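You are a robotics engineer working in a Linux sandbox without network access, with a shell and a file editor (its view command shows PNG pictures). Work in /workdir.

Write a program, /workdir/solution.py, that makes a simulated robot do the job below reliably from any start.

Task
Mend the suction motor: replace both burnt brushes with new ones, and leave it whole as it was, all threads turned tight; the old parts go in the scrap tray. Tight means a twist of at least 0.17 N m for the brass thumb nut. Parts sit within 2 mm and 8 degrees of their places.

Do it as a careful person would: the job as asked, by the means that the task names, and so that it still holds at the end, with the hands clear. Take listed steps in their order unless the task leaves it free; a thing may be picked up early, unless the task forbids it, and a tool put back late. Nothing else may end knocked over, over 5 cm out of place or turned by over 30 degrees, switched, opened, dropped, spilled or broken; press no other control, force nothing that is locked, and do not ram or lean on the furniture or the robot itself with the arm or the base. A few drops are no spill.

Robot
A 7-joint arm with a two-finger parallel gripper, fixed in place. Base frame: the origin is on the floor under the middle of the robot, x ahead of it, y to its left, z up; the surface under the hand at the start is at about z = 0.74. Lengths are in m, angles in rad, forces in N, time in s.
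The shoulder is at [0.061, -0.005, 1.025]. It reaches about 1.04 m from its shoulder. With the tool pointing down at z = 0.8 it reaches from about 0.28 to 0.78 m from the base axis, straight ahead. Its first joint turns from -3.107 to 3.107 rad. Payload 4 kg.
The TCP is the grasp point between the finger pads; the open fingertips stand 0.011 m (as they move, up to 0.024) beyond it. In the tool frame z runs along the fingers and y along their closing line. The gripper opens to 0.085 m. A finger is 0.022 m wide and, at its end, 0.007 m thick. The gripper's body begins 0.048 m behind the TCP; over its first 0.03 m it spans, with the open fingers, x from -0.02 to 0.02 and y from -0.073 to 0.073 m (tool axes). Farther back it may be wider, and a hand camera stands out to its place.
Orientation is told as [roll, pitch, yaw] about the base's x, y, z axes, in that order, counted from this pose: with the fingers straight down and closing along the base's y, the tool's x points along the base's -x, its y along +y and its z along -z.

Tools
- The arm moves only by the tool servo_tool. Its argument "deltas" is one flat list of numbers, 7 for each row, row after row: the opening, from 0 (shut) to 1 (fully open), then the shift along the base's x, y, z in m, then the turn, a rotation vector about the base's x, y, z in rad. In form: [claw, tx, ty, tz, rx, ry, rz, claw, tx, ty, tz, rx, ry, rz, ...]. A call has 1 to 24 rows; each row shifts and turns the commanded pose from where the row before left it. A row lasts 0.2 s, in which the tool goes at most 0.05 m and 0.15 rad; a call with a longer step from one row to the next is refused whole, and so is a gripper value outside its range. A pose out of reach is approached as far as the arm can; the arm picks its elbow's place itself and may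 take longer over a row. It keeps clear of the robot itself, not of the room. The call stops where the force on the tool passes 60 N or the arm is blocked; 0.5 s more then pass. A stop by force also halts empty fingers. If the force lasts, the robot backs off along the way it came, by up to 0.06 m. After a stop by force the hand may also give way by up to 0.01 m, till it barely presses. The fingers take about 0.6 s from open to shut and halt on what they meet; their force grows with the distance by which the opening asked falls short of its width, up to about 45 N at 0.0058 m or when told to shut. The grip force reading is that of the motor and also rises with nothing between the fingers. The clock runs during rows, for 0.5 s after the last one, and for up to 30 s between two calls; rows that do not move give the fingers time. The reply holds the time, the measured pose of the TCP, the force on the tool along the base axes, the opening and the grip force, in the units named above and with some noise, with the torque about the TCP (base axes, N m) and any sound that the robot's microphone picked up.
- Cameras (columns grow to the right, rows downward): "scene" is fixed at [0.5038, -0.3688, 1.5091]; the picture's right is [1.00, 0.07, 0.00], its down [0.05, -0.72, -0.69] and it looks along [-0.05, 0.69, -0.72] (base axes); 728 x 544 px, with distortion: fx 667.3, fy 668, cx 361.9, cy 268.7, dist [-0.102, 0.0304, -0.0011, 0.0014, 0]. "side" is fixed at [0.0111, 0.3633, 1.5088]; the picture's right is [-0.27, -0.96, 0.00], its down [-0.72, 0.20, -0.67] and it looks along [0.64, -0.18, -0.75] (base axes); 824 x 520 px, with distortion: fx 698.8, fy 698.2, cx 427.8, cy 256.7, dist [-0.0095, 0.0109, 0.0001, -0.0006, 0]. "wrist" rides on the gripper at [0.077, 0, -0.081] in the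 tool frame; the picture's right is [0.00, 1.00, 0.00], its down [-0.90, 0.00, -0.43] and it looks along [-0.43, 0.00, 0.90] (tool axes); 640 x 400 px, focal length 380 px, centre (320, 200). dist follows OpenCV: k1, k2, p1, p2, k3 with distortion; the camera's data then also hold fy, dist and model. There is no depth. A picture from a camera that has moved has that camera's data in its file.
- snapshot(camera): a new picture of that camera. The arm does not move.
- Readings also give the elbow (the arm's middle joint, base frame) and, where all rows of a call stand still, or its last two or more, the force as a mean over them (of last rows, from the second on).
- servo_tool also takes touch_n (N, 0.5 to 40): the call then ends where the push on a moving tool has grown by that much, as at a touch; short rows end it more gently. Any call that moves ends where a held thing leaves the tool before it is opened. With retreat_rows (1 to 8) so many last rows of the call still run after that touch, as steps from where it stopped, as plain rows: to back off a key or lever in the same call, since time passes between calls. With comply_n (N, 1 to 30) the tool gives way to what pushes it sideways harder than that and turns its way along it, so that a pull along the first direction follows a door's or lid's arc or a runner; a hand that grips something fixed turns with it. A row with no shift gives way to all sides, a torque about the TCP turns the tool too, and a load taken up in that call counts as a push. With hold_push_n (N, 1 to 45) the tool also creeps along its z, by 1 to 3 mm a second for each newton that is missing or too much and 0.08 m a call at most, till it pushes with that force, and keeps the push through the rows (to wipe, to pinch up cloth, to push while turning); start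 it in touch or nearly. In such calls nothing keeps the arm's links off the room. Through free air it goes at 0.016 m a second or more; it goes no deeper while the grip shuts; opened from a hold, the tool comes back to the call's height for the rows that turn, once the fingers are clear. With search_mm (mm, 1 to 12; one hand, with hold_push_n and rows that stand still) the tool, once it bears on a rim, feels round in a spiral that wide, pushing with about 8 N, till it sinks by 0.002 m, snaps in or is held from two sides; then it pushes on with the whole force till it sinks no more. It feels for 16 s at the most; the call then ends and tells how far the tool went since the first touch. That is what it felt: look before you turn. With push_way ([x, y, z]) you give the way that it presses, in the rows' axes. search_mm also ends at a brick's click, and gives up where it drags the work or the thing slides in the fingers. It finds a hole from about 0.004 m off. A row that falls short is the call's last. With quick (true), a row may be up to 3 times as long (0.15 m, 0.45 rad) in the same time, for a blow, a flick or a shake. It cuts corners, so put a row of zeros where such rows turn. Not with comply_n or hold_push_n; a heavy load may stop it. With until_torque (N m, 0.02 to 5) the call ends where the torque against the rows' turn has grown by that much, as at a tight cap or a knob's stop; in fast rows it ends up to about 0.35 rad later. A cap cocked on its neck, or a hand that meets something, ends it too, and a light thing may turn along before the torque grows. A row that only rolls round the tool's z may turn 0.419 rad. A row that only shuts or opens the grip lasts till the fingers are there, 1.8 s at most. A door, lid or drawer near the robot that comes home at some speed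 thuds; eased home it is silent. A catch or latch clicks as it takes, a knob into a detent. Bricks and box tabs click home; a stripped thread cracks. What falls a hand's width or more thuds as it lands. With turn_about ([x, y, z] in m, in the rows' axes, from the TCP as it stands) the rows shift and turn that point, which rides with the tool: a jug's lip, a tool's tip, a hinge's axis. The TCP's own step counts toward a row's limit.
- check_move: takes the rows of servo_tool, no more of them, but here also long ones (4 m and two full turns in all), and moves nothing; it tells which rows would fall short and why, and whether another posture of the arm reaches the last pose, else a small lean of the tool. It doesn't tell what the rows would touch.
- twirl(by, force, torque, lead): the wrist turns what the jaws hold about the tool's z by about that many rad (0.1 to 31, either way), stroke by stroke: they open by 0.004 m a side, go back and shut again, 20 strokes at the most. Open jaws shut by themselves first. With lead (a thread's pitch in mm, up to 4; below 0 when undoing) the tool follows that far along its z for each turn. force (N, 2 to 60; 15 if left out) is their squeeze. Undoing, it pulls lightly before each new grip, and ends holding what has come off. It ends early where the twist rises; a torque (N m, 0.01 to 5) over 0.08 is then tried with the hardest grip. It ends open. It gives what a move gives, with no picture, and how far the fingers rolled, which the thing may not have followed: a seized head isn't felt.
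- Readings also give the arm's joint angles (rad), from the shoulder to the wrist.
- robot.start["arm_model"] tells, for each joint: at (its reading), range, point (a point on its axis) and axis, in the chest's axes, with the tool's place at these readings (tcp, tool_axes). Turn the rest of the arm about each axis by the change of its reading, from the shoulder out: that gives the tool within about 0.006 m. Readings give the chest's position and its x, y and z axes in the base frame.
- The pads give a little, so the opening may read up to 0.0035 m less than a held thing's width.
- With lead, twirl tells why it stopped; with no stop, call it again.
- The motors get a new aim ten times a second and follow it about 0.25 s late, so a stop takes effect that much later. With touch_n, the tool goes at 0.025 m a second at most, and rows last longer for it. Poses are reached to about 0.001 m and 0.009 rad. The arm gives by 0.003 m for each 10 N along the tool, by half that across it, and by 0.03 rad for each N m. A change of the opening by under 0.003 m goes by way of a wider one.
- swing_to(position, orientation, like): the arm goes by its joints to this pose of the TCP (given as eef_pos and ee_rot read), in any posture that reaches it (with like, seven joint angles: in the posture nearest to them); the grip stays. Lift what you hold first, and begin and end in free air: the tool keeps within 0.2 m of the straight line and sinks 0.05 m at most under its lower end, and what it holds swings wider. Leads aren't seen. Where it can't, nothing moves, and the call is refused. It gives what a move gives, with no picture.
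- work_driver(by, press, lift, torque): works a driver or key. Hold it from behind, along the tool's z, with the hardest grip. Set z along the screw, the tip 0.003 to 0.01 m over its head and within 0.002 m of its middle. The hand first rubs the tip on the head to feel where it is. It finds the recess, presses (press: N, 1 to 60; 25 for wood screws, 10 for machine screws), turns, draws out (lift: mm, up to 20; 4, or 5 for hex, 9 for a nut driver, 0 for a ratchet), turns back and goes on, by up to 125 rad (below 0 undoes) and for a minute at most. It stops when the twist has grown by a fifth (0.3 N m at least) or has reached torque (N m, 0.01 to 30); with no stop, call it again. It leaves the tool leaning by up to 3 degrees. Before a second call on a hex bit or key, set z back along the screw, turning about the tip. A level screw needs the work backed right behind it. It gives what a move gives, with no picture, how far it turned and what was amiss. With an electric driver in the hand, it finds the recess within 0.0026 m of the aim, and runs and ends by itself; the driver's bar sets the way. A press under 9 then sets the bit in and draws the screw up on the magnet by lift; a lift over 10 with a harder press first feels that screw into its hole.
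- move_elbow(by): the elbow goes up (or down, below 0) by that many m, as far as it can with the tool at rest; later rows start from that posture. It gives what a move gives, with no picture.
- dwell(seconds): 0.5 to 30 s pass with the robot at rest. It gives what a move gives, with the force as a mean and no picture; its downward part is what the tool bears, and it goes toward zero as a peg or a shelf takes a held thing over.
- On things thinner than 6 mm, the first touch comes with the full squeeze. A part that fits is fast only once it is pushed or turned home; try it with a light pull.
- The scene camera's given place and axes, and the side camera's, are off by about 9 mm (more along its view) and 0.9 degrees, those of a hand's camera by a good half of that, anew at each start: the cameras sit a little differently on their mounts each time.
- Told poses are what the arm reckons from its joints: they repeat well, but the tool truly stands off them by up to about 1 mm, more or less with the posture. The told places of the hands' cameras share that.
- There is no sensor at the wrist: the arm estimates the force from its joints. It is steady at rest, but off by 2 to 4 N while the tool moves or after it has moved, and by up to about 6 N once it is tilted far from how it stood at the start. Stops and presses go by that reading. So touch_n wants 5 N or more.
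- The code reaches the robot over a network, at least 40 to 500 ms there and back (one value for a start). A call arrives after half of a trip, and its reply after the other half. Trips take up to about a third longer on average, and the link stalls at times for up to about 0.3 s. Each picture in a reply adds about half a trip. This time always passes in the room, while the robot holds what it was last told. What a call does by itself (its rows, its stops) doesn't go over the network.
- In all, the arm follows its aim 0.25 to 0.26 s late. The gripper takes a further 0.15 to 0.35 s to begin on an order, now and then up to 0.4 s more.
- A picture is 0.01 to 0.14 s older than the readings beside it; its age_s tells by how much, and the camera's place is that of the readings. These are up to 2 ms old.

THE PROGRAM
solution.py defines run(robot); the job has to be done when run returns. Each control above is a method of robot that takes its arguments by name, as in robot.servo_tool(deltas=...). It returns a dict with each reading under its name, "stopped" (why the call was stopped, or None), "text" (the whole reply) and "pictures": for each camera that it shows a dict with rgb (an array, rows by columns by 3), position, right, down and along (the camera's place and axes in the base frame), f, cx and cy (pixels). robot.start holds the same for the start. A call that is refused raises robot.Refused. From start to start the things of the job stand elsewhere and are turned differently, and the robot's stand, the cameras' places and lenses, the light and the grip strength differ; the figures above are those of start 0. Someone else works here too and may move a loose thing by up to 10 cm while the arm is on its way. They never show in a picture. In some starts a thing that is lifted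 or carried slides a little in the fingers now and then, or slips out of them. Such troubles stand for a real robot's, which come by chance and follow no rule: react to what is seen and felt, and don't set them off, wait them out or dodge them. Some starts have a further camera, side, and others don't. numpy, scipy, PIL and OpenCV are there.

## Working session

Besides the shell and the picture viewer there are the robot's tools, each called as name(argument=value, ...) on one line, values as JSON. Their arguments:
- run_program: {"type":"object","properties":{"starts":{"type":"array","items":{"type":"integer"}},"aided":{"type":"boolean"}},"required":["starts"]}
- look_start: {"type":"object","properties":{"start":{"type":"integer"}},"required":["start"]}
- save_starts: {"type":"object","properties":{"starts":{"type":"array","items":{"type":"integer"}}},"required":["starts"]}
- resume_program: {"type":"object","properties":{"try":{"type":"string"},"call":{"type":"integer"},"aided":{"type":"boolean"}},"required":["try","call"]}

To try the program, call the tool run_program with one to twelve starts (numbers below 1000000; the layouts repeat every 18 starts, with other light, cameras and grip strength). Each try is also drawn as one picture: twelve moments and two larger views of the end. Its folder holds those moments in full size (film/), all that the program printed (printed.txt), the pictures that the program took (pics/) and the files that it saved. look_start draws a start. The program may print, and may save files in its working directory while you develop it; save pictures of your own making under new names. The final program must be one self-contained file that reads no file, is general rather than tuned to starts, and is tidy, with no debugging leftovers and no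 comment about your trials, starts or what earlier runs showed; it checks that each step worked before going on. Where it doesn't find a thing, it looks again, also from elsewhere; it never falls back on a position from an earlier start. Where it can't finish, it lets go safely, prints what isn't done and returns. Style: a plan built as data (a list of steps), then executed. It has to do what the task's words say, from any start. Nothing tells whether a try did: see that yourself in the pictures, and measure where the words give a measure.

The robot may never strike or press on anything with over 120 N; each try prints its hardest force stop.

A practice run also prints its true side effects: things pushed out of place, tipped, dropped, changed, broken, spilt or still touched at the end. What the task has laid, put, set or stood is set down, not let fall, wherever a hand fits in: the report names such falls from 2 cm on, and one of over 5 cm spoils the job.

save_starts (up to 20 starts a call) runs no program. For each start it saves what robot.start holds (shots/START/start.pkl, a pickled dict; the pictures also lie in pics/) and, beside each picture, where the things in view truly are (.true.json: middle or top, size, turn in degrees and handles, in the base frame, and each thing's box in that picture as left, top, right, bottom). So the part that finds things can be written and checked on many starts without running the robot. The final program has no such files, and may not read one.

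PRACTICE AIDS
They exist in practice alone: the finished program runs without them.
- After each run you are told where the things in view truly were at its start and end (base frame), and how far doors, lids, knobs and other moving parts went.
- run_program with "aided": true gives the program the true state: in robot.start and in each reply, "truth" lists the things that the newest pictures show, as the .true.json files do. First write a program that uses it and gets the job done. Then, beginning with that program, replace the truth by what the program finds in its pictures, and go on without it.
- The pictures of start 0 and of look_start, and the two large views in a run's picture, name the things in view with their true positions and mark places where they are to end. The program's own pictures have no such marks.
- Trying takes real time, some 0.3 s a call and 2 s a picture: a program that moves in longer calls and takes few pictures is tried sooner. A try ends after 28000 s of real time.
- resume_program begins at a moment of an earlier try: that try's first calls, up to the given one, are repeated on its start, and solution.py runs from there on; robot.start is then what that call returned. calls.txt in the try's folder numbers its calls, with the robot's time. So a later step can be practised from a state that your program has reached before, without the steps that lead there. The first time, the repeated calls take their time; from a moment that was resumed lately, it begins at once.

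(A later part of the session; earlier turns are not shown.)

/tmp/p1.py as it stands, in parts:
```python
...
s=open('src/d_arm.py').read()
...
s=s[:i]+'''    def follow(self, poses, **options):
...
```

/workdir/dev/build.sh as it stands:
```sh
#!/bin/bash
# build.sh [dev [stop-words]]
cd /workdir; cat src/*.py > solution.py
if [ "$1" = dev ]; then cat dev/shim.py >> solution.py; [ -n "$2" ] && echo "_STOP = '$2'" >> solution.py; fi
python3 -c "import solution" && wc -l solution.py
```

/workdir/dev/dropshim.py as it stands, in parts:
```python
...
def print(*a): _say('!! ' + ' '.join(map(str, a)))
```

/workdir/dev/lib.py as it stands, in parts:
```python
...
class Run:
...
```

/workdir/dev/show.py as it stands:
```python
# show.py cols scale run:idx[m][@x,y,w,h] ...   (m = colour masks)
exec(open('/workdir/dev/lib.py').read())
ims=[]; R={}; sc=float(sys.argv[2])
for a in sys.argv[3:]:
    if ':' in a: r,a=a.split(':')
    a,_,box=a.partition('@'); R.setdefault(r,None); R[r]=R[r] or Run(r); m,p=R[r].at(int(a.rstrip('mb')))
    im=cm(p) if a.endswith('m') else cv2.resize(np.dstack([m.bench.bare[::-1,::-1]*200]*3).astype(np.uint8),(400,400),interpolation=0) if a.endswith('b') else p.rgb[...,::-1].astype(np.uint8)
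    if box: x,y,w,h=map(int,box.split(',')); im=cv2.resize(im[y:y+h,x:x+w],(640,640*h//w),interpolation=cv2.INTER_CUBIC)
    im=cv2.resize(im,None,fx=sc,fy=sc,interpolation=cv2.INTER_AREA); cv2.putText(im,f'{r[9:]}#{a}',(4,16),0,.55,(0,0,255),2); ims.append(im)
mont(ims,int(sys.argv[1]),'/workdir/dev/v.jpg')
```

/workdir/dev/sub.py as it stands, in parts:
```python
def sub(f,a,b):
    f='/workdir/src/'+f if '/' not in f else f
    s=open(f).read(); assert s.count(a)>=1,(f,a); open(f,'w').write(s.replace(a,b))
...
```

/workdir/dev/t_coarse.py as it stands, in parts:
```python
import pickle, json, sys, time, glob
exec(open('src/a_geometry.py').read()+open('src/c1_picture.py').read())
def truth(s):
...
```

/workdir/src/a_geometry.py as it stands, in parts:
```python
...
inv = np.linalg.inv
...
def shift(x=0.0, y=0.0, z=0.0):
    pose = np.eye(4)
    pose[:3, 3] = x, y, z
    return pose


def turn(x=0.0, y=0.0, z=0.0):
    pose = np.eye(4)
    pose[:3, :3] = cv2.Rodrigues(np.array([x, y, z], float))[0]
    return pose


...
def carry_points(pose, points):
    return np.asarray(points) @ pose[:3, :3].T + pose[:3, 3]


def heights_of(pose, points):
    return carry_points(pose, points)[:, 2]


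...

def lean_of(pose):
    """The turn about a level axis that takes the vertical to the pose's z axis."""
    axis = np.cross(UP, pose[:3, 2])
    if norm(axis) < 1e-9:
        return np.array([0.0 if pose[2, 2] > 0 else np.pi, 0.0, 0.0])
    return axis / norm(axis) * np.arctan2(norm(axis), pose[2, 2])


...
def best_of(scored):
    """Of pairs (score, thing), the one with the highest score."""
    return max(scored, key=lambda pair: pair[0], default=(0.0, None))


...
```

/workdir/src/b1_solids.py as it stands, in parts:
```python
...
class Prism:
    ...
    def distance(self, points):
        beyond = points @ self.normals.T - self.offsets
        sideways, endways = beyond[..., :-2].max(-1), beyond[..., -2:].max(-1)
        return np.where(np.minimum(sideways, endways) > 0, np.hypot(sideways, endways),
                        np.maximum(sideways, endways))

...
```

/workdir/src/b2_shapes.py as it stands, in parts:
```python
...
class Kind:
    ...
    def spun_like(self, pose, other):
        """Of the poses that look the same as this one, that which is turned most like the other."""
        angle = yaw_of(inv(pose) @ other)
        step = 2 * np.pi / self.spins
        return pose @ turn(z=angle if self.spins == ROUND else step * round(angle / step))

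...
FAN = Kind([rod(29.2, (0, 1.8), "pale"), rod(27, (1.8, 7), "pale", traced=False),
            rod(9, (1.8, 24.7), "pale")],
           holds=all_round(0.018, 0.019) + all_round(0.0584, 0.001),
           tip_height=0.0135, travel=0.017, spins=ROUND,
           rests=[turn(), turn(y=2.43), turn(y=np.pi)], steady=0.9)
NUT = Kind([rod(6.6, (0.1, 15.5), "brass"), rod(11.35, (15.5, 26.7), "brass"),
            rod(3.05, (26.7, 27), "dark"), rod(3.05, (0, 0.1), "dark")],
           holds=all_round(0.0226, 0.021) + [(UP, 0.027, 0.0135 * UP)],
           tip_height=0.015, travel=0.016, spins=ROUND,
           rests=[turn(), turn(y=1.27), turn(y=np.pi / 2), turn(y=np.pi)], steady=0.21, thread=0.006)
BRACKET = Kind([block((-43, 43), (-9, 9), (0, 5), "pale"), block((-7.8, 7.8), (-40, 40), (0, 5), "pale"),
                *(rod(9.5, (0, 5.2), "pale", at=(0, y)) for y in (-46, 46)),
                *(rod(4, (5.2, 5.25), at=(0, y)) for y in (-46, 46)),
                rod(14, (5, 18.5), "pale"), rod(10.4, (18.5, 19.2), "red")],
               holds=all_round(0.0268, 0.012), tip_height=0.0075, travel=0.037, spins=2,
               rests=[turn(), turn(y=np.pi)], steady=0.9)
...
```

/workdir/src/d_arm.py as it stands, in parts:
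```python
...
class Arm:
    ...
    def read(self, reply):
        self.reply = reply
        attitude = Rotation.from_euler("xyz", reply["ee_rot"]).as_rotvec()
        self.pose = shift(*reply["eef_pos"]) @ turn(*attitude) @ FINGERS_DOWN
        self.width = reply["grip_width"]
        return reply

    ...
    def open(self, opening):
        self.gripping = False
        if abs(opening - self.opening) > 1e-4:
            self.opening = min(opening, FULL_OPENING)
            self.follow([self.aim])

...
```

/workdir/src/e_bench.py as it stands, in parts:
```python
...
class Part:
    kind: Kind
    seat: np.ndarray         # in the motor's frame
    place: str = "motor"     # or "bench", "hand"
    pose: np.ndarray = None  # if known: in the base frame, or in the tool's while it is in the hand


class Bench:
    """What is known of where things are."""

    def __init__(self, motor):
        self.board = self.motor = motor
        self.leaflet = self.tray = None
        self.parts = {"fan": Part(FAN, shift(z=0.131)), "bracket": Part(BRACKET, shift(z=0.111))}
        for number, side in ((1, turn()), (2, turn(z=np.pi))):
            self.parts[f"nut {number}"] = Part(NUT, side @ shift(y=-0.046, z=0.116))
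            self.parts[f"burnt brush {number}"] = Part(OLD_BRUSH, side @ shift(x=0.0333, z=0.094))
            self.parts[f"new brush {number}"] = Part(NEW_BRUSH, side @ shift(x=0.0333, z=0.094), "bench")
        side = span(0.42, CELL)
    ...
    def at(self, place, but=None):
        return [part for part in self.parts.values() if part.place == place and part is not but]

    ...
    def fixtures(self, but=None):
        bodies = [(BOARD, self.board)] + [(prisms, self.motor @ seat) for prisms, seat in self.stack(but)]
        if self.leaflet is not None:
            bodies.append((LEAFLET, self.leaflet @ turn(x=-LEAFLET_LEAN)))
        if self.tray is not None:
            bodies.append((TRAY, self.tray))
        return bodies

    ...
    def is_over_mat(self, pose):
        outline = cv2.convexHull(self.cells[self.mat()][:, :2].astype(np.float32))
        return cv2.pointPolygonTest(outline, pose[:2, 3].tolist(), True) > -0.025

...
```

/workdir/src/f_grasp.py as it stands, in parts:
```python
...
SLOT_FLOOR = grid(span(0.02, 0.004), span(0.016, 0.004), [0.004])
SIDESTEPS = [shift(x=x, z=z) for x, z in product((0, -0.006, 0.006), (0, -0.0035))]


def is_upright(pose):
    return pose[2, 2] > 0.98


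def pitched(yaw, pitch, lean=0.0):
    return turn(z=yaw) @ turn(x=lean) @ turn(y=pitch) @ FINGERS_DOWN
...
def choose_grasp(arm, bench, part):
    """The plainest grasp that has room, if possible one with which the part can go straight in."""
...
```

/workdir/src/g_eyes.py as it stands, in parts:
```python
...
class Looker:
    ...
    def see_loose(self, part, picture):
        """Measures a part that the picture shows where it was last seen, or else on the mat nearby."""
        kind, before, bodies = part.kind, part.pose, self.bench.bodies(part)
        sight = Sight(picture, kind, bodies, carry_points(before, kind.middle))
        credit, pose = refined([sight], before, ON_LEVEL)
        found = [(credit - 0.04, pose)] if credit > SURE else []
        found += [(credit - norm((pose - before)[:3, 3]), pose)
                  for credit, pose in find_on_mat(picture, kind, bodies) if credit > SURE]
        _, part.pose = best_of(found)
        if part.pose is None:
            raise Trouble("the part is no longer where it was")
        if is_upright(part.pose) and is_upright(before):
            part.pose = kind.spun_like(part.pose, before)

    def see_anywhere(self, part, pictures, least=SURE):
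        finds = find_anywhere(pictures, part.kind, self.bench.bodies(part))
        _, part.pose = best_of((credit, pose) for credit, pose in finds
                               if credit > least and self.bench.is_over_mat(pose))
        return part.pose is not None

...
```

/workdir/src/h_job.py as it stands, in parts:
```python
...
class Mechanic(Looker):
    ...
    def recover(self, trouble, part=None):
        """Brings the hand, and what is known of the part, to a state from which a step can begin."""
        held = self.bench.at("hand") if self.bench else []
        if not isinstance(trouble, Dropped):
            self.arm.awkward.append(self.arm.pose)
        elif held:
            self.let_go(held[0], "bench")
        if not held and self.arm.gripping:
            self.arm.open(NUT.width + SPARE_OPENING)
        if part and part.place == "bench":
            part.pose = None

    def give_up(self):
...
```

run_program(starts=[52,53,54,55,56,57,58,59,60,61,62,69])

```text
start 52: the program ran to its end; ended at 1041 s after 435 calls; force stops 0; side effects: none; picture: runs/024_start52/film.png
truly, at the start (base frame, m): blue carbon brush middle [0.566, 0.503, 0.748], turned 141.0 degrees; blue carbon brush middle [0.469, 0.311, 0.748], turned -147.0 degrees; end bracket middle [0.571, 0.344, 0.86], turned -45.0 degrees; brass thumb nut middle [0.603, 0.377, 0.869], turned -45.0 degrees; brass thumb nut middle [0.538, 0.312, 0.869], turned -45.0 degrees; white cooling fan middle [0.571, 0.344, 0.883], turned -45.0 degrees; burnt brush middle [0.594, 0.321, 0.842], turned -45.0 degrees; burnt brush middle [0.548, 0.368, 0.842], turned 135.0 degrees; scrap top [0.74, 0.253, 0.744], turned -45.0 degrees; suction motor middle [0.577, 0.351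, 0.818], turned -45.0 degrees
truly, at the end (base frame, m): blue carbon brush middle [0.592, 0.323, 0.842], turned -45.0 degrees; blue carbon brush middle [0.55, 0.367, 0.842], turned 135.0 degrees; end bracket middle [0.571, 0.344, 0.86], turned 135.0 degrees; brass thumb nut middle [0.604, 0.377, 0.869], turned -62.0 degrees; brass thumb nut middle [0.538, 0.312, 0.869], turned -87.0 degrees; white cooling fan middle [0.571, 0.345, 0.883], turned -43.0 degrees; burnt brush middle [0.753, 0.24, 0.752], turned 45.0 degrees; burnt brush middle [0.729, 0.265, 0.752], turned -134.0 degrees; scrap top [0.74, 0.253, 0.744], turned -45.0 degrees; scrap tray middle [0.74, 0.253, 0.754], turned -45.0 degrees; suction motor middle [0.578, 0.351, 0.818], turned -45.0 degrees; motor leaflet middle [0.743, 0.517, 0.873], turned -45.0 degrees
581 Trouble with 'put the end bracket back': the part slipped out of the fingers
1041 Done: both brushes are replaced and the motor is whole again.

start 53: the program ran to its end; ended at 895 s after 398 calls; force stops 0; side effects: none; picture: runs/024_start53/film.png
truly, at the start (base frame, m): blue carbon brush middle [0.507, 0.151, 0.748], turned -121.0 degrees; blue carbon brush middle [0.564, 0.451, 0.748], turned -49.0 degrees; end bracket middle [0.5, 0.344, 0.86], turned -45.0 degrees; brass thumb nut middle [0.532, 0.377, 0.869], turned -45.0 degrees; brass thumb nut middle [0.467, 0.312, 0.869], turned -45.0 degrees; white cooling fan middle [0.5, 0.344, 0.883], turned -45.0 degrees; burnt brush middle [0.523, 0.321, 0.842], turned -45.0 degrees; burnt brush middle [0.477, 0.367, 0.842], turned 135.0 degrees; scrap top [0.67, 0.252, 0.744], turned -45.0 degrees; suction motor middle [0.507, 0.351, 0.818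], turned -45.0 degrees
truly, at the end (base frame, m): blue carbon brush middle [0.478, 0.367, 0.842], turned 134.0 degrees; blue carbon brush middle [0.522, 0.322, 0.842], turned -46.0 degrees; end bracket middle [0.5, 0.345, 0.86], turned -46.0 degrees; brass thumb nut middle [0.533, 0.377, 0.869], turned -129.0 degrees; brass thumb nut middle [0.467, 0.313, 0.869], turned -72.0 degrees; white cooling fan middle [0.5, 0.345, 0.883], turned -46.0 degrees; burnt brush middle [0.682, 0.241, 0.752], turned 46.0 degrees; burnt brush middle [0.659, 0.266, 0.752], turned -134.0 degrees; scrap top [0.67, 0.252, 0.744], turned -45.0 degrees; scrap tray middle [0.67, 0.252, 0.754], turned -45.0 degrees; suction motor middle [0.507, 0.352, 0.818], turned -46.0 degrees; motor leaflet middle [0.656, 0.534, 0.873], turned -45.0 degrees
894 Done: both brushes are replaced and the motor is whole again.

start 54: the program ran to its end; ended at 845 s after 400 calls; force stops 0; side effects: none; picture: runs/024_start54/film.png
truly, at the start (base frame, m): blue carbon brush middle [0.425, 0.28, 0.748], turned 95.0 degrees; blue carbon brush middle [0.483, 0.317, 0.748], turned -92.0 degrees; end bracket middle [0.535, 0.238, 0.86], turned -45.0 degrees; brass thumb nut middle [0.568, 0.271, 0.869], turned -45.0 degrees; brass thumb nut middle [0.503, 0.206, 0.869], turned -45.0 degrees; white cooling fan middle [0.535, 0.238, 0.883], turned -45.0 degrees; burnt brush middle [0.558, 0.215, 0.842], turned -45.0 degrees; burnt brush middle [0.512, 0.261, 0.842], turned 135.0 degrees; scrap top [0.705, 0.147, 0.744], turned -45.0 degrees; suction motor middle [0.542, 0.245, 0.818], turned -45.0 degrees; scrap tray middle [0.705, 0.147, 0.754], turned -45.0 degrees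; motor leaflet middle [0.686, 0.429, 0.873], turned -45.0 degrees
truly, at the end (base frame, m): blue carbon brush middle [0.513, 0.261, 0.842], turned 134.0 degrees; blue carbon brush middle [0.557, 0.217, 0.842], turned -46.0 degrees; end bracket middle [0.536, 0.239, 0.86], turned -46.0 degrees; brass thumb nut middle [0.568, 0.271, 0.869], turned -118.0 degrees; brass thumb nut middle [0.502, 0.207, 0.869], turned -58.0 degrees; white cooling fan middle [0.535, 0.239, 0.883], turned -46.0 degrees; burnt brush middle [0.719, 0.135, 0.752], turned 44.0 degrees; burnt brush middle [0.697, 0.161, 0.752], turned -134.0 degrees; scrap top [0.705, 0.147, 0.744], turned -45.0 degrees; scrap tray middle [0.705, 0.147, 0.754], turned -45.0 degrees; suction motor middle [0.542, 0.246, 0.818], turned -46.0 degrees; motor leaflet middle [0.686, 0.429, 0.873], turned -45.0 degrees
845 Done: both brushes are replaced and the motor is whole again.

start 55: the program ran to its end; ended at 939 s after 443 calls; force stops 0; side effects: none; picture: runs/024_start55/film.png
truly, at the start (base frame, m): blue carbon brush middle [0.429, 0.473, 0.748], turned -146.0 degrees; blue carbon brush middle [0.405, 0.391, 0.748], turned 6.0 degrees; end bracket middle [0.465, 0.309, 0.86], turned -45.0 degrees; brass thumb nut middle [0.497, 0.342, 0.869], turned -45.0 degrees; brass thumb nut middle [0.432, 0.277, 0.869], turned -45.0 degrees; white cooling fan middle [0.465, 0.309, 0.883], turned -45.0 degrees; burnt brush middle [0.488, 0.286, 0.842], turned -45.0 degrees; burnt brush middle [0.441, 0.332, 0.842], turned 135.0 degrees; scrap top [0.634, 0.217, 0.744], turned -45.0 degrees; suction motor middle [0.471, 0.316, 0.818], turned -45.0 degrees; valet caddy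 middle [0.178, 0.588, 0.756], turned -45.0 degrees
truly, at the end (base frame, m): blue carbon brush middle [0.486, 0.288, 0.842], turned -46.0 degrees; blue carbon brush middle [0.443, 0.331, 0.842], turned 134.0 degrees; end bracket middle [0.465, 0.31, 0.86], turned -46.0 degrees; brass thumb nut middle [0.497, 0.342, 0.869], turned -101.0 degrees; brass thumb nut middle [0.431, 0.278, 0.869], turned -71.0 degrees; white cooling fan middle [0.464, 0.31, 0.883], turned -46.0 degrees; burnt brush middle [0.647, 0.206, 0.752], turned 44.0 degrees; burnt brush middle [0.624, 0.23, 0.752], turned -134.0 degrees; scrap top [0.634, 0.217, 0.744], turned -45.0 degrees; scrap tray middle [0.634, 0.217, 0.754], turned -45.0 degrees; suction motor middle [0.471, 0.316, 0.818], turned -46.0 degrees; motor leaflet middle [0.612, 0.485, 0.873], turned -43.0 degrees
938 Done: both brushes are replaced and the motor is whole again.

start 56: the program ran to its end; ended at 914 s after 398 calls; force stops 0; side effects: none; picture: runs/024_start56/film.png
truly, at the start (base frame, m): blue carbon brush middle [0.581, 0.021, 0.748], turned 44.0 degrees; blue carbon brush middle [0.445, -0.015, 0.748], turned 112.0 degrees; end bracket middle [0.497, -0.16, 0.86], turned -90.0 degrees; brass thumb nut middle [0.543, -0.16, 0.869], turned -90.0 degrees; brass thumb nut middle [0.451, -0.16, 0.869], turned -90.0 degrees; white cooling fan middle [0.497, -0.16, 0.883], turned -90.0 degrees; burnt brush middle [0.497, -0.193, 0.842], turned -90.0 degrees; burnt brush middle [0.497, -0.128, 0.842], turned 90.0 degrees; scrap top [0.552, -0.345, 0.744], turned -90.0 degrees
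truly, at the end (base frame, m): blue carbon brush middle [0.497, -0.191, 0.842], turned -91.0 degrees; blue carbon brush middle [0.498, -0.129, 0.842], turned 89.0 degrees; end bracket middle [0.498, -0.16, 0.86], turned -91.0 degrees; brass thumb nut middle [0.543, -0.161, 0.869], turned -131.0 degrees; brass thumb nut middle [0.451, -0.159, 0.869], turned -102.0 degrees; white cooling fan middle [0.497, -0.16, 0.883], turned -90.0 degrees; burnt brush middle [0.554, -0.363, 0.752], turned 0.0 degrees; burnt brush middle [0.554, -0.329, 0.752], turned 180.0 degrees; scrap top [0.552, -0.345, 0.744], turned -90.0 degrees; scrap tray middle [0.552, -0.345, 0.754], turned -90.0 degrees; suction motor middle [0.507, -0.16, 0.818], turned -91.0 degrees; motor leaflet middle [0.741, -0.16, 0.873], turned -90.0 degrees
913 Done: both brushes are replaced and the motor is whole again.

start 57: the program ran to its end; ended at 937 s after 426 calls; force stops 0; side effects: none; picture: runs/024_start57/film.png
truly, at the start (base frame, m): blue carbon brush middle [0.623, 0.441, 0.748], turned 158.0 degrees; blue carbon brush middle [0.426, 0.579, 0.748], turned 80.0 degrees; end bracket middle [0.535, 0.38, 0.86], turned -45.0 degrees; brass thumb nut middle [0.568, 0.412, 0.869], turned -45.0 degrees; brass thumb nut middle [0.503, 0.347, 0.869], turned -45.0 degrees; white cooling fan middle [0.535, 0.38, 0.883], turned -45.0 degrees; burnt brush middle [0.558, 0.357, 0.842], turned -45.0 degrees; burnt brush middle [0.512, 0.403, 0.842], turned 135.0 degrees; scrap top [0.705, 0.288, 0.744], turned -45.0 degrees; valet caddy middle [0.249, 0.659, 0.756], turned -45.0 degrees
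truly, at the end (base frame, m): blue carbon brush middle [0.557, 0.358, 0.842], turned -46.0 degrees; blue carbon brush middle [0.514, 0.403, 0.842], turned 134.0 degrees; end bracket middle [0.536, 0.381, 0.86], turned 134.0 degrees; brass thumb nut middle [0.568, 0.413, 0.869], turned -101.0 degrees; brass thumb nut middle [0.502, 0.349, 0.869], turned -70.0 degrees; white cooling fan middle [0.535, 0.381, 0.883], turned -46.0 degrees; burnt brush middle [0.719, 0.278, 0.752], turned 45.0 degrees; burnt brush middle [0.695, 0.302, 0.752], turned -134.0 degrees; scrap top [0.705, 0.288, 0.744], turned -45.0 degrees; scrap tray middle [0.705, 0.288, 0.754], turned -45.0 degrees; suction motor middle [0.542, 0.387, 0.818], turned -46.0 degrees; motor leaflet middle [0.696, 0.557, 0.873], turned -45.0 degrees
520 Trouble with 'put the end bracket back': the part is no longer where it was
936 Done: both brushes are replaced and the motor is whole again.

start 58: the program ran to its end; ended at 898 s after 397 calls; force stops 0; side effects: none; picture: runs/024_start58/film.png
truly, at the start (base frame, m): blue carbon brush middle [0.093, 0.549, 0.748], turned 12.0 degrees; blue carbon brush middle [0.118, 0.378, 0.748], turned -66.0 degrees; end bracket middle [0.21, 0.497, 0.86], turned 0.0 degrees; brass thumb nut middle [0.21, 0.543, 0.869], turned 0.0 degrees; brass thumb nut middle [0.21, 0.451, 0.869], turned 0.0 degrees; white cooling fan middle [0.21, 0.497, 0.883], turned 0.0 degrees; burnt brush middle [0.243, 0.497, 0.842], turned 0.0 degrees; burnt brush middle [0.177, 0.497, 0.842], turned 180.0 degrees; scrap top [0.395, 0.552, 0.744], turned 0.0 degrees; suction motor middle [0.21, 0.507, 0.818], turned 0.0 degrees; scrap tray middle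 [0.395, 0.552, 0.754], turned 0.0 degrees; motor leaflet middle [0.234, 0.729, 0.873], turned -2.0 degrees
truly, at the end (base frame, m): blue carbon brush middle [0.24, 0.497, 0.842], turned -1.0 degrees; blue carbon brush middle [0.179, 0.498, 0.842], turned 179.0 degrees; end bracket middle [0.21, 0.498, 0.86], turned -1.0 degrees; brass thumb nut middle [0.21, 0.543, 0.869], turned -73.0 degrees; brass thumb nut middle [0.209, 0.451, 0.869], turned -70.0 degrees; white cooling fan middle [0.21, 0.497, 0.883], turned -1.0 degrees; burnt brush middle [0.378, 0.553, 0.752], turned 90.0 degrees; burnt brush middle [0.412, 0.554, 0.752], turned -90.0 degrees; scrap top [0.395, 0.552, 0.744], turned 0.0 degrees; scrap tray middle [0.395, 0.552, 0.754], turned 0.0 degrees; suction motor middle [0.21, 0.507, 0.818], turned -1.0 degrees; motor leaflet middle [0.234, 0.729, 0.873], turned -2.0 degrees
897 Done: both brushes are replaced and the motor is whole again.

start 59: the program ran to its end; ended at 568 s after 237 calls; force stops 0; side effects: none; picture: runs/024_start59/film.png
truly, at the start (base frame, m): blue carbon brush middle [0.399, 0.329, 0.748], turned 176.0 degrees; blue carbon brush middle [0.444, 0.56, 0.748], turned -68.0 degrees; end bracket middle [0.535, 0.38, 0.86], turned -45.0 degrees; brass thumb nut middle [0.568, 0.412, 0.869], turned -45.0 degrees; brass thumb nut middle [0.503, 0.347, 0.869], turned -45.0 degrees; white cooling fan middle [0.535, 0.38, 0.883], turned -45.0 degrees; burnt brush middle [0.558, 0.357, 0.842], turned -45.0 degrees; burnt brush middle [0.512, 0.403, 0.842], turned 135.0 degrees; scrap top [0.705, 0.288, 0.744], turned -45.0 degrees
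truly, at the end (base frame, m): blue carbon brush middle [0.399, 0.329, 0.748], turned 176.0 degrees; blue carbon brush middle [0.444, 0.56, 0.748], turned -68.0 degrees; end bracket middle [0.535, 0.38, 0.86], turned -45.0 degrees; brass thumb nut middle [0.644, 0.328, 0.751], turned -138.0 degrees; brass thumb nut middle [0.464, 0.488, 0.754], turned -7.0 degrees; white cooling fan middle [0.446, 0.265, 0.752], turned -57.0 degrees; burnt brush middle [0.559, 0.357, 0.842], turned -45.0 degrees; burnt brush middle [0.512, 0.402, 0.842], turned 135.0 degrees; scrap top [0.705, 0.288, 0.744], turned -45.0 degrees; scrap tray middle [0.705, 0.288, 0.754], turned -45.0 degrees; suction motor middle [0.542, 0.386, 0.818], turned -45.0 degrees
360 Trouble with 'undo the second thumb nut': the part slipped out of the fingers
371 Trouble with 'undo the second thumb nut': there is no room for the hand round the part
383 Trouble with 'undo the second thumb nut': there is no room for the hand round the part
418 Trouble with 'undo the second thumb nut': there is no room for the hand round the part
440 Trouble with 'undo the second thumb nut': there is no room for the hand round the part
475 Trouble with 'undo the second thumb nut': there is no room for the hand round the part
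498 Trouble with 'undo the second thumb nut': there is no room for the hand round the part
559 Trouble with 'undo the second thumb nut': there is no room for the hand round the part
567 Not done: undo the second thumb nut; lift the end bracket off; lift the first burnt brush out; lay the first burnt brush in the scrap tray; lift the second burnt brush out; lay the second burnt brush in the scrap tray; fit the first new brush, its carbon toward the shaft; fit the second new brush, its carbon toward the shaft; put the end bracket back; screw the first thumb nut tight; screw the second thumb nut tight; push the fan home; see the first burnt brush in the tray; see the second burnt brush in the tray

start 60: the program ran to its end; ended at 864 s after 393 calls; force stops 0; side effects: none; picture: runs/024_start60/film.png
truly, at the start (base frame, m): blue carbon brush middle [0.402, 0.2, 0.748], turned -103.0 degrees; blue carbon brush middle [0.442, 0.284, 0.748], turned -105.0 degrees; end bracket middle [0.571, 0.274, 0.86], turned -45.0 degrees; brass thumb nut middle [0.603, 0.306, 0.869], turned -45.0 degrees; brass thumb nut middle [0.538, 0.241, 0.869], turned -45.0 degrees; white cooling fan middle [0.571, 0.274, 0.883], turned -45.0 degrees; burnt brush middle [0.594, 0.251, 0.842], turned -45.0 degrees; burnt brush middle [0.548, 0.297, 0.842], turned 135.0 degrees; scrap top [0.74, 0.182, 0.744], turned -45.0 degrees; valet caddy middle [0.284, 0.553, 0.756], turned -45.0 degrees; suction motor middle [0.577, 0.28, 0.818], turned -45.0 degrees
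truly, at the end (base frame, m): blue carbon brush middle [0.592, 0.252, 0.842], turned -46.0 degrees; blue carbon brush middle [0.549, 0.297, 0.842], turned 134.0 degrees; end bracket middle [0.571, 0.274, 0.86], turned -46.0 degrees; brass thumb nut middle [0.604, 0.306, 0.869], turned -86.0 degrees; brass thumb nut middle [0.537, 0.242, 0.869], turned -85.0 degrees; white cooling fan middle [0.571, 0.274, 0.883], turned -46.0 degrees; burnt brush middle [0.753, 0.17, 0.752], turned 45.0 degrees; burnt brush middle [0.729, 0.196, 0.752], turned -137.0 degrees; scrap top [0.74, 0.182, 0.744], turned -45.0 degrees; scrap tray middle [0.74, 0.182, 0.754], turned -45.0 degrees; suction motor middle [0.577, 0.281, 0.818], turned -46.0 degrees; motor leaflet middle [0.72, 0.45, 0.873], turned -44.0 degrees
864 Done: both brushes are replaced and the motor is whole again.

start 61: the program ran to its end; ended at 1069 s after 455 calls; force stops 0; side effects: none; picture: runs/024_start61/film.png
truly, at the start (base frame, m): blue carbon brush middle [0.562, 0.138, 0.748], turned -17.0 degrees; blue carbon brush middle [0.392, 0.362, 0.748], turned -14.0 degrees; end bracket middle [0.606, 0.309, 0.86], turned -45.0 degrees; brass thumb nut middle [0.638, 0.342, 0.869], turned -45.0 degrees; brass thumb nut middle [0.573, 0.277, 0.869], turned -45.0 degrees; white cooling fan middle [0.606, 0.309, 0.883], turned -45.0 degrees; burnt brush middle [0.629, 0.286, 0.842], turned -45.0 degrees; burnt brush middle [0.583, 0.332, 0.842], turned 135.0 degrees; scrap top [0.776, 0.217, 0.744], turned -45.0 degrees; suction motor middle [0.613, 0.316, 0.818], turned -45.0 degrees
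truly, at the end (base frame, m): blue carbon brush middle [0.628, 0.287, 0.842], turned -46.0 degrees; blue carbon brush middle [0.584, 0.332, 0.842], turned 134.0 degrees; end bracket middle [0.606, 0.31, 0.86], turned -45.0 degrees; brass thumb nut middle [0.639, 0.342, 0.869], turned -89.0 degrees; brass thumb nut middle [0.573, 0.278, 0.869], turned -85.0 degrees; white cooling fan middle [0.606, 0.31, 0.883], turned -68.0 degrees; burnt brush middle [0.789, 0.206, 0.752], turned 47.0 degrees; burnt brush middle [0.765, 0.23, 0.752], turned -134.0 degrees; scrap top [0.776, 0.217, 0.744], turned -45.0 degrees; scrap tray middle [0.776, 0.217, 0.754], turned -45.0 degrees; suction motor middle [0.613, 0.316, 0.818], turned -46.0 degrees; motor leaflet middle [0.778, 0.465, 0.873], turned -43.0 degrees
952 Trouble with 'push the fan home': the part slipped out of the fingers
981 Trouble with 'push the fan home': the part slipped out of the fingers
1068 Done: both brushes are replaced and the motor is whole again.

start 62: the program ran to its end; ended at 952 s after 456 calls; force stops 0; side effects: none; picture: runs/024_start62/film.png
truly, at the start (base frame, m): blue carbon brush middle [0.356, 0.383, 0.748], turned 115.0 degrees; blue carbon brush middle [0.342, 0.164, 0.748], turned 57.0 degrees; end bracket middle [0.465, 0.309, 0.86], turned -45.0 degrees; brass thumb nut middle [0.497, 0.342, 0.869], turned -45.0 degrees; brass thumb nut middle [0.432, 0.277, 0.869], turned -45.0 degrees; white cooling fan middle [0.465, 0.309, 0.883], turned -45.0 degrees; burnt brush middle [0.488, 0.286, 0.842], turned -45.0 degrees; burnt brush middle [0.441, 0.332, 0.842], turned 135.0 degrees; scrap top [0.634, 0.217, 0.744], turned -45.0 degrees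; suction motor middle [0.471, 0.316, 0.818], turned -45.0 degrees; motor leaflet middle [0.607, 0.491, 0.873], turned -46.0 degrees
truly, at the end (base frame, m): blue carbon brush middle [0.443, 0.332, 0.842], turned 134.0 degrees; blue carbon brush middle [0.486, 0.287, 0.842], turned -46.0 degrees; end bracket middle [0.464, 0.31, 0.86], turned -46.0 degrees; brass thumb nut middle [0.497, 0.341, 0.869], turned -92.0 degrees; brass thumb nut middle [0.431, 0.278, 0.869], turned -72.0 degrees; white cooling fan middle [0.464, 0.31, 0.883], turned -52.0 degrees; burnt brush middle [0.648, 0.206, 0.752], turned 44.0 degrees; burnt brush middle [0.623, 0.231, 0.752], turned -136.0 degrees; scrap top [0.634, 0.217, 0.744], turned -45.0 degrees; scrap tray middle [0.634, 0.217, 0.754], turned -45.0 degrees; suction motor middle [0.471, 0.316, 0.818], turned -46.0 degrees; motor leaflet middle [0.607, 0.491, 0.873], turned -46.0 degrees
308 Trouble with 'undo the second thumb nut': the part slipped out of the fingers
497 Trouble with 'put the end bracket back': the part slipped out of the fingers
527 Trouble with 'put the end bracket back': the part slipped out of the fingers
951 Done: both brushes are replaced and the motor is whole again.

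start 69: the program ran to its end; ended at 1150 s after 431 calls; force stops 0; side effects: none; picture: runs/024_start69/film.png
truly, at the start (base frame, m): blue carbon brush middle [0.492, 0.505, 0.748], turned -58.0 degrees; blue carbon brush middle [0.384, 0.487, 0.748], turned -134.0 degrees; end bracket middle [0.571, 0.415, 0.86], turned -45.0 degrees; brass thumb nut middle [0.603, 0.448, 0.869], turned -45.0 degrees; brass thumb nut middle [0.538, 0.383, 0.869], turned -45.0 degrees; white cooling fan middle [0.571, 0.415, 0.883], turned -45.0 degrees; burnt brush middle [0.594, 0.392, 0.842], turned -45.0 degrees; burnt brush middle [0.547, 0.438, 0.842], turned 135.0 degrees; scrap top [0.74, 0.323, 0.744], turned -45.0 degrees
truly, at the end (base frame, m): blue carbon brush middle [0.593, 0.394, 0.842], turned -46.0 degrees; blue carbon brush middle [0.549, 0.438, 0.842], turned 134.0 degrees; end bracket middle [0.571, 0.416, 0.86], turned -46.0 degrees; brass thumb nut middle [0.604, 0.448, 0.869], turned -100.0 degrees; brass thumb nut middle [0.538, 0.384, 0.869], turned -67.0 degrees; white cooling fan middle [0.571, 0.416, 0.883], turned -46.0 degrees; burnt brush middle [0.754, 0.312, 0.752], turned 45.0 degrees; burnt brush middle [0.73, 0.339, 0.752], turned -137.0 degrees; scrap top [0.74, 0.323, 0.744], turned -45.0 degrees; scrap tray middle [0.74, 0.323, 0.754], turned -45.0 degrees; suction motor middle [0.577, 0.423, 0.818], turned -46.0 degrees; motor leaflet middle [0.724, 0.61, 0.873], turned -46.0 degrees
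221 Trouble with 'undo the first thumb nut': the part slipped out of the fingers
258 Trouble with 'undo the first thumb nut': the part slipped out of the fingers
1149 Done: both brushes are replaced and the motor is whole again.
```

```bash
cd /workdir && rm -rf dev/src_024; cp -r src dev/src_024; grep -e 'see_anywhere <' -e 'pic#' runs/024_start59/trace.txt | awk '$1>355 && $1<425' | cut -c1-90 | head -12; python3 dev/show.py 3 0.7 024_start59:17 18 19
```

```text
 357.8 pic#16 call 132 lift w=22.7 elbow 1.24
 366.0 pic#17 call 136 look_round w=32.1 elbow 1.23
 368.5 pic#18 call 138 look_round w=32.1 elbow 1.35
 371.2 pic#19 call 140 look_round w=32.1 elbow 1.23
 371.2 see_anywhere <635.3 338.0 750.4 y-61.3 l59.4,56.5> -> True
 378.2 pic#20 call 142 look_round w=32.1 elbow 1.23
 380.6 pic#21 call 144 look_round w=32.1 elbow 1.34
 383.4 pic#22 call 146 look_round w=32.1 elbow 1.23
 383.4 see_anywhere <635.4 338.2 749.4 y-39.2 l61.4,57.6> -> True
 390.2 pic#23 call 148 look_round w=32.1 elbow 1.23
 392.8 pic#24 call 150 look_round w=32.1 elbow 1.35
 395.6 pic#25 call 152 look_round w=32.1 elbow 1.23
```

View /workdir/dev/v.jpg

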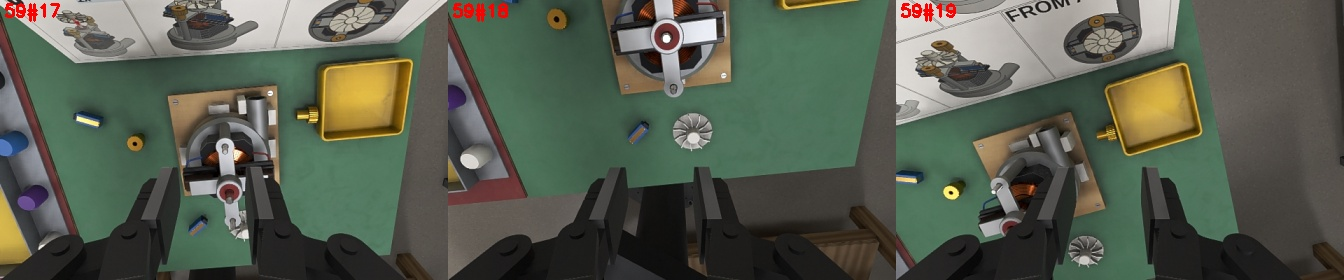

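```bash
cd /workdir && python3 - <<'E'
exec(open('dev/sub.py').read())
sub('f_grasp.py','product((0, -0.006, 0.006), (0, -0.0035))','product((0, -0.006, 0.006, -0.0105, 0.0105), (0, -0.0035))')
sub('e_bench.py','''    pose: np.ndarray = None  # if known: in the base frame, or in the tool's while it is in the hand
''','''    pose: np.ndarray = None  # if known: in the base frame, or in the tool's while it is in the hand
    last: np.ndarray = None  # the pose that it had when it was lost

    def lose(self):
        if self.pose is not None:
            self.pose, self.last = None, self.pose

    def lies_at(self, pose):
        """Notes the pose, or None. Of poses that look alike it keeps the one most like its last."""
        self.lose()
        self.pose = pose
        if all(known is not None and is_upright(known) for known in (pose, self.last)):
            self.pose = self.kind.spun_like(pose, self.last)
''')
sub('f_grasp.py','''def is_upright(pose):
    return pose[2, 2] > 0.98


''','')
sub('a_geometry.py','''def lean_of(pose):''','''def is_upright(pose):
    return pose[2, 2] > 0.98


def lean_of(pose):''')
sub('g_eyes.py','''        _, part.pose = best_of(found)
''','''        part.lies_at(best_of(found)[1])
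''')
sub('g_eyes.py','''        if is_upright(part.pose) and is_upright(before):
            part.pose = kind.spun_like(part.pose, before)
''','')
sub('g_eyes.py','''        _, part.pose = best_of((credit, pose) for credit, pose in finds
                               if credit > least and self.bench.is_over_mat(pose))
''','''        part.lies_at(best_of((credit, pose) for credit, pose in finds
                             if credit > least and self.bench.is_over_mat(pose))[1])
''')
sub('h_job.py','''            part.pose = None
''','''            part.lose()
''')
E
cat > dev/t19.py <<'E'
# no-room statistics: parts slid in a random direction until they touch a fixture
exec(open('/workdir/dev/lib.py').read())
rng=np.random.default_rng(int(sys.argv[1])); n=int(sys.argv[2]); tot=bad=0
for a in sys.argv[3:]:
    r,name=a.split(':'); m,p=Run(r).at(8); b=m.bench; q=b.parts[name]; k=q.kind
    for o in b.parts.values():
        if o.place!='motor' or o.kind in (FAN,NUT): o.place,o.pose='bench',None
    q.place='bench'; skin=np.vstack([s.skin for s in k.prisms])
    def gap(P): return min(s.distance(carry_points(inv(po)@P,skin)).min() for pr,po in b.fixtures() for s in pr)
    i=0
    while i<n:
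        rest=k.rests[rng.integers(min(len(k.rests),4) if k is not BRACKET else 1)]; P=turn(z=rng.uniform(0,7))@rest; P=shift(z=-heights_of(P,k.corners).min())@P
        P=b.motor@shift(rng.uniform(-.13,.2),rng.uniform(-.12,.13))@P; d=rng.uniform(0,7); d=np.array([np.cos(d),np.sin(d),0])
        if gap(P)<0: continue
        for _ in range(12): P=shift(*d*min(gap(P),.005))@P
        if gap(P)>.001: continue
        i+=1; tot+=1; q.pose=P
        try: choose_grasp(m.arm,b,q)
        except Trouble: bad+=1; L=inv(b.motor)@P; print(a[9:],(carry_points(L,k.middle)*1000).round(),'z',L[:3,2].round(1),'x',L[:3,0].round(1),flush=True)
print(bad,'of',tot)
E
python3 dev/t19.py 1 16 '024_start59:nut 1' '024_start56:nut 1' '024_start61:nut 1' '024_start55:nut 1' > /tmp/a.txt & python3 dev/t19.py 2 14 '024_start59:new brush 1' '024_start58:burnt brush 1' '024_start69:new brush 1' '024_start55:fan' '024_start52:bracket' > /tmp/b.txt; wait; cat /tmp/a.txt /tmp/b.txt
```

```text
59:nut 1 [ 45. 125.  10.] z [0.9 0.1 0.3] x [ 0.3  0.  -1. ]
59:nut 1 [227. -27.  11.] z [-0.5  0.9  0. ] x [-0.  0. -1.]
55:nut 1 [157. -20.  11.] z [-0.9 -0.4  0. ] x [-0. -0. -1.]
3 of 64
69:new brush 1 [13. 92.  8.] z [ 0.  0. -1.] x [-1.  0.  0.]
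55:fan [ 32. -94.  15.] z [ 0.7  0.  -0.8] x [-0.8 -0.  -0.7]
55:fan [ 14. 112.  15.] z [ 0.6  0.3 -0.8] x [-0.7 -0.4 -0.7]
3 of 70
```

```bash
cd /workdir && dev/build.sh dev
```

```text
1840 solution.py
```

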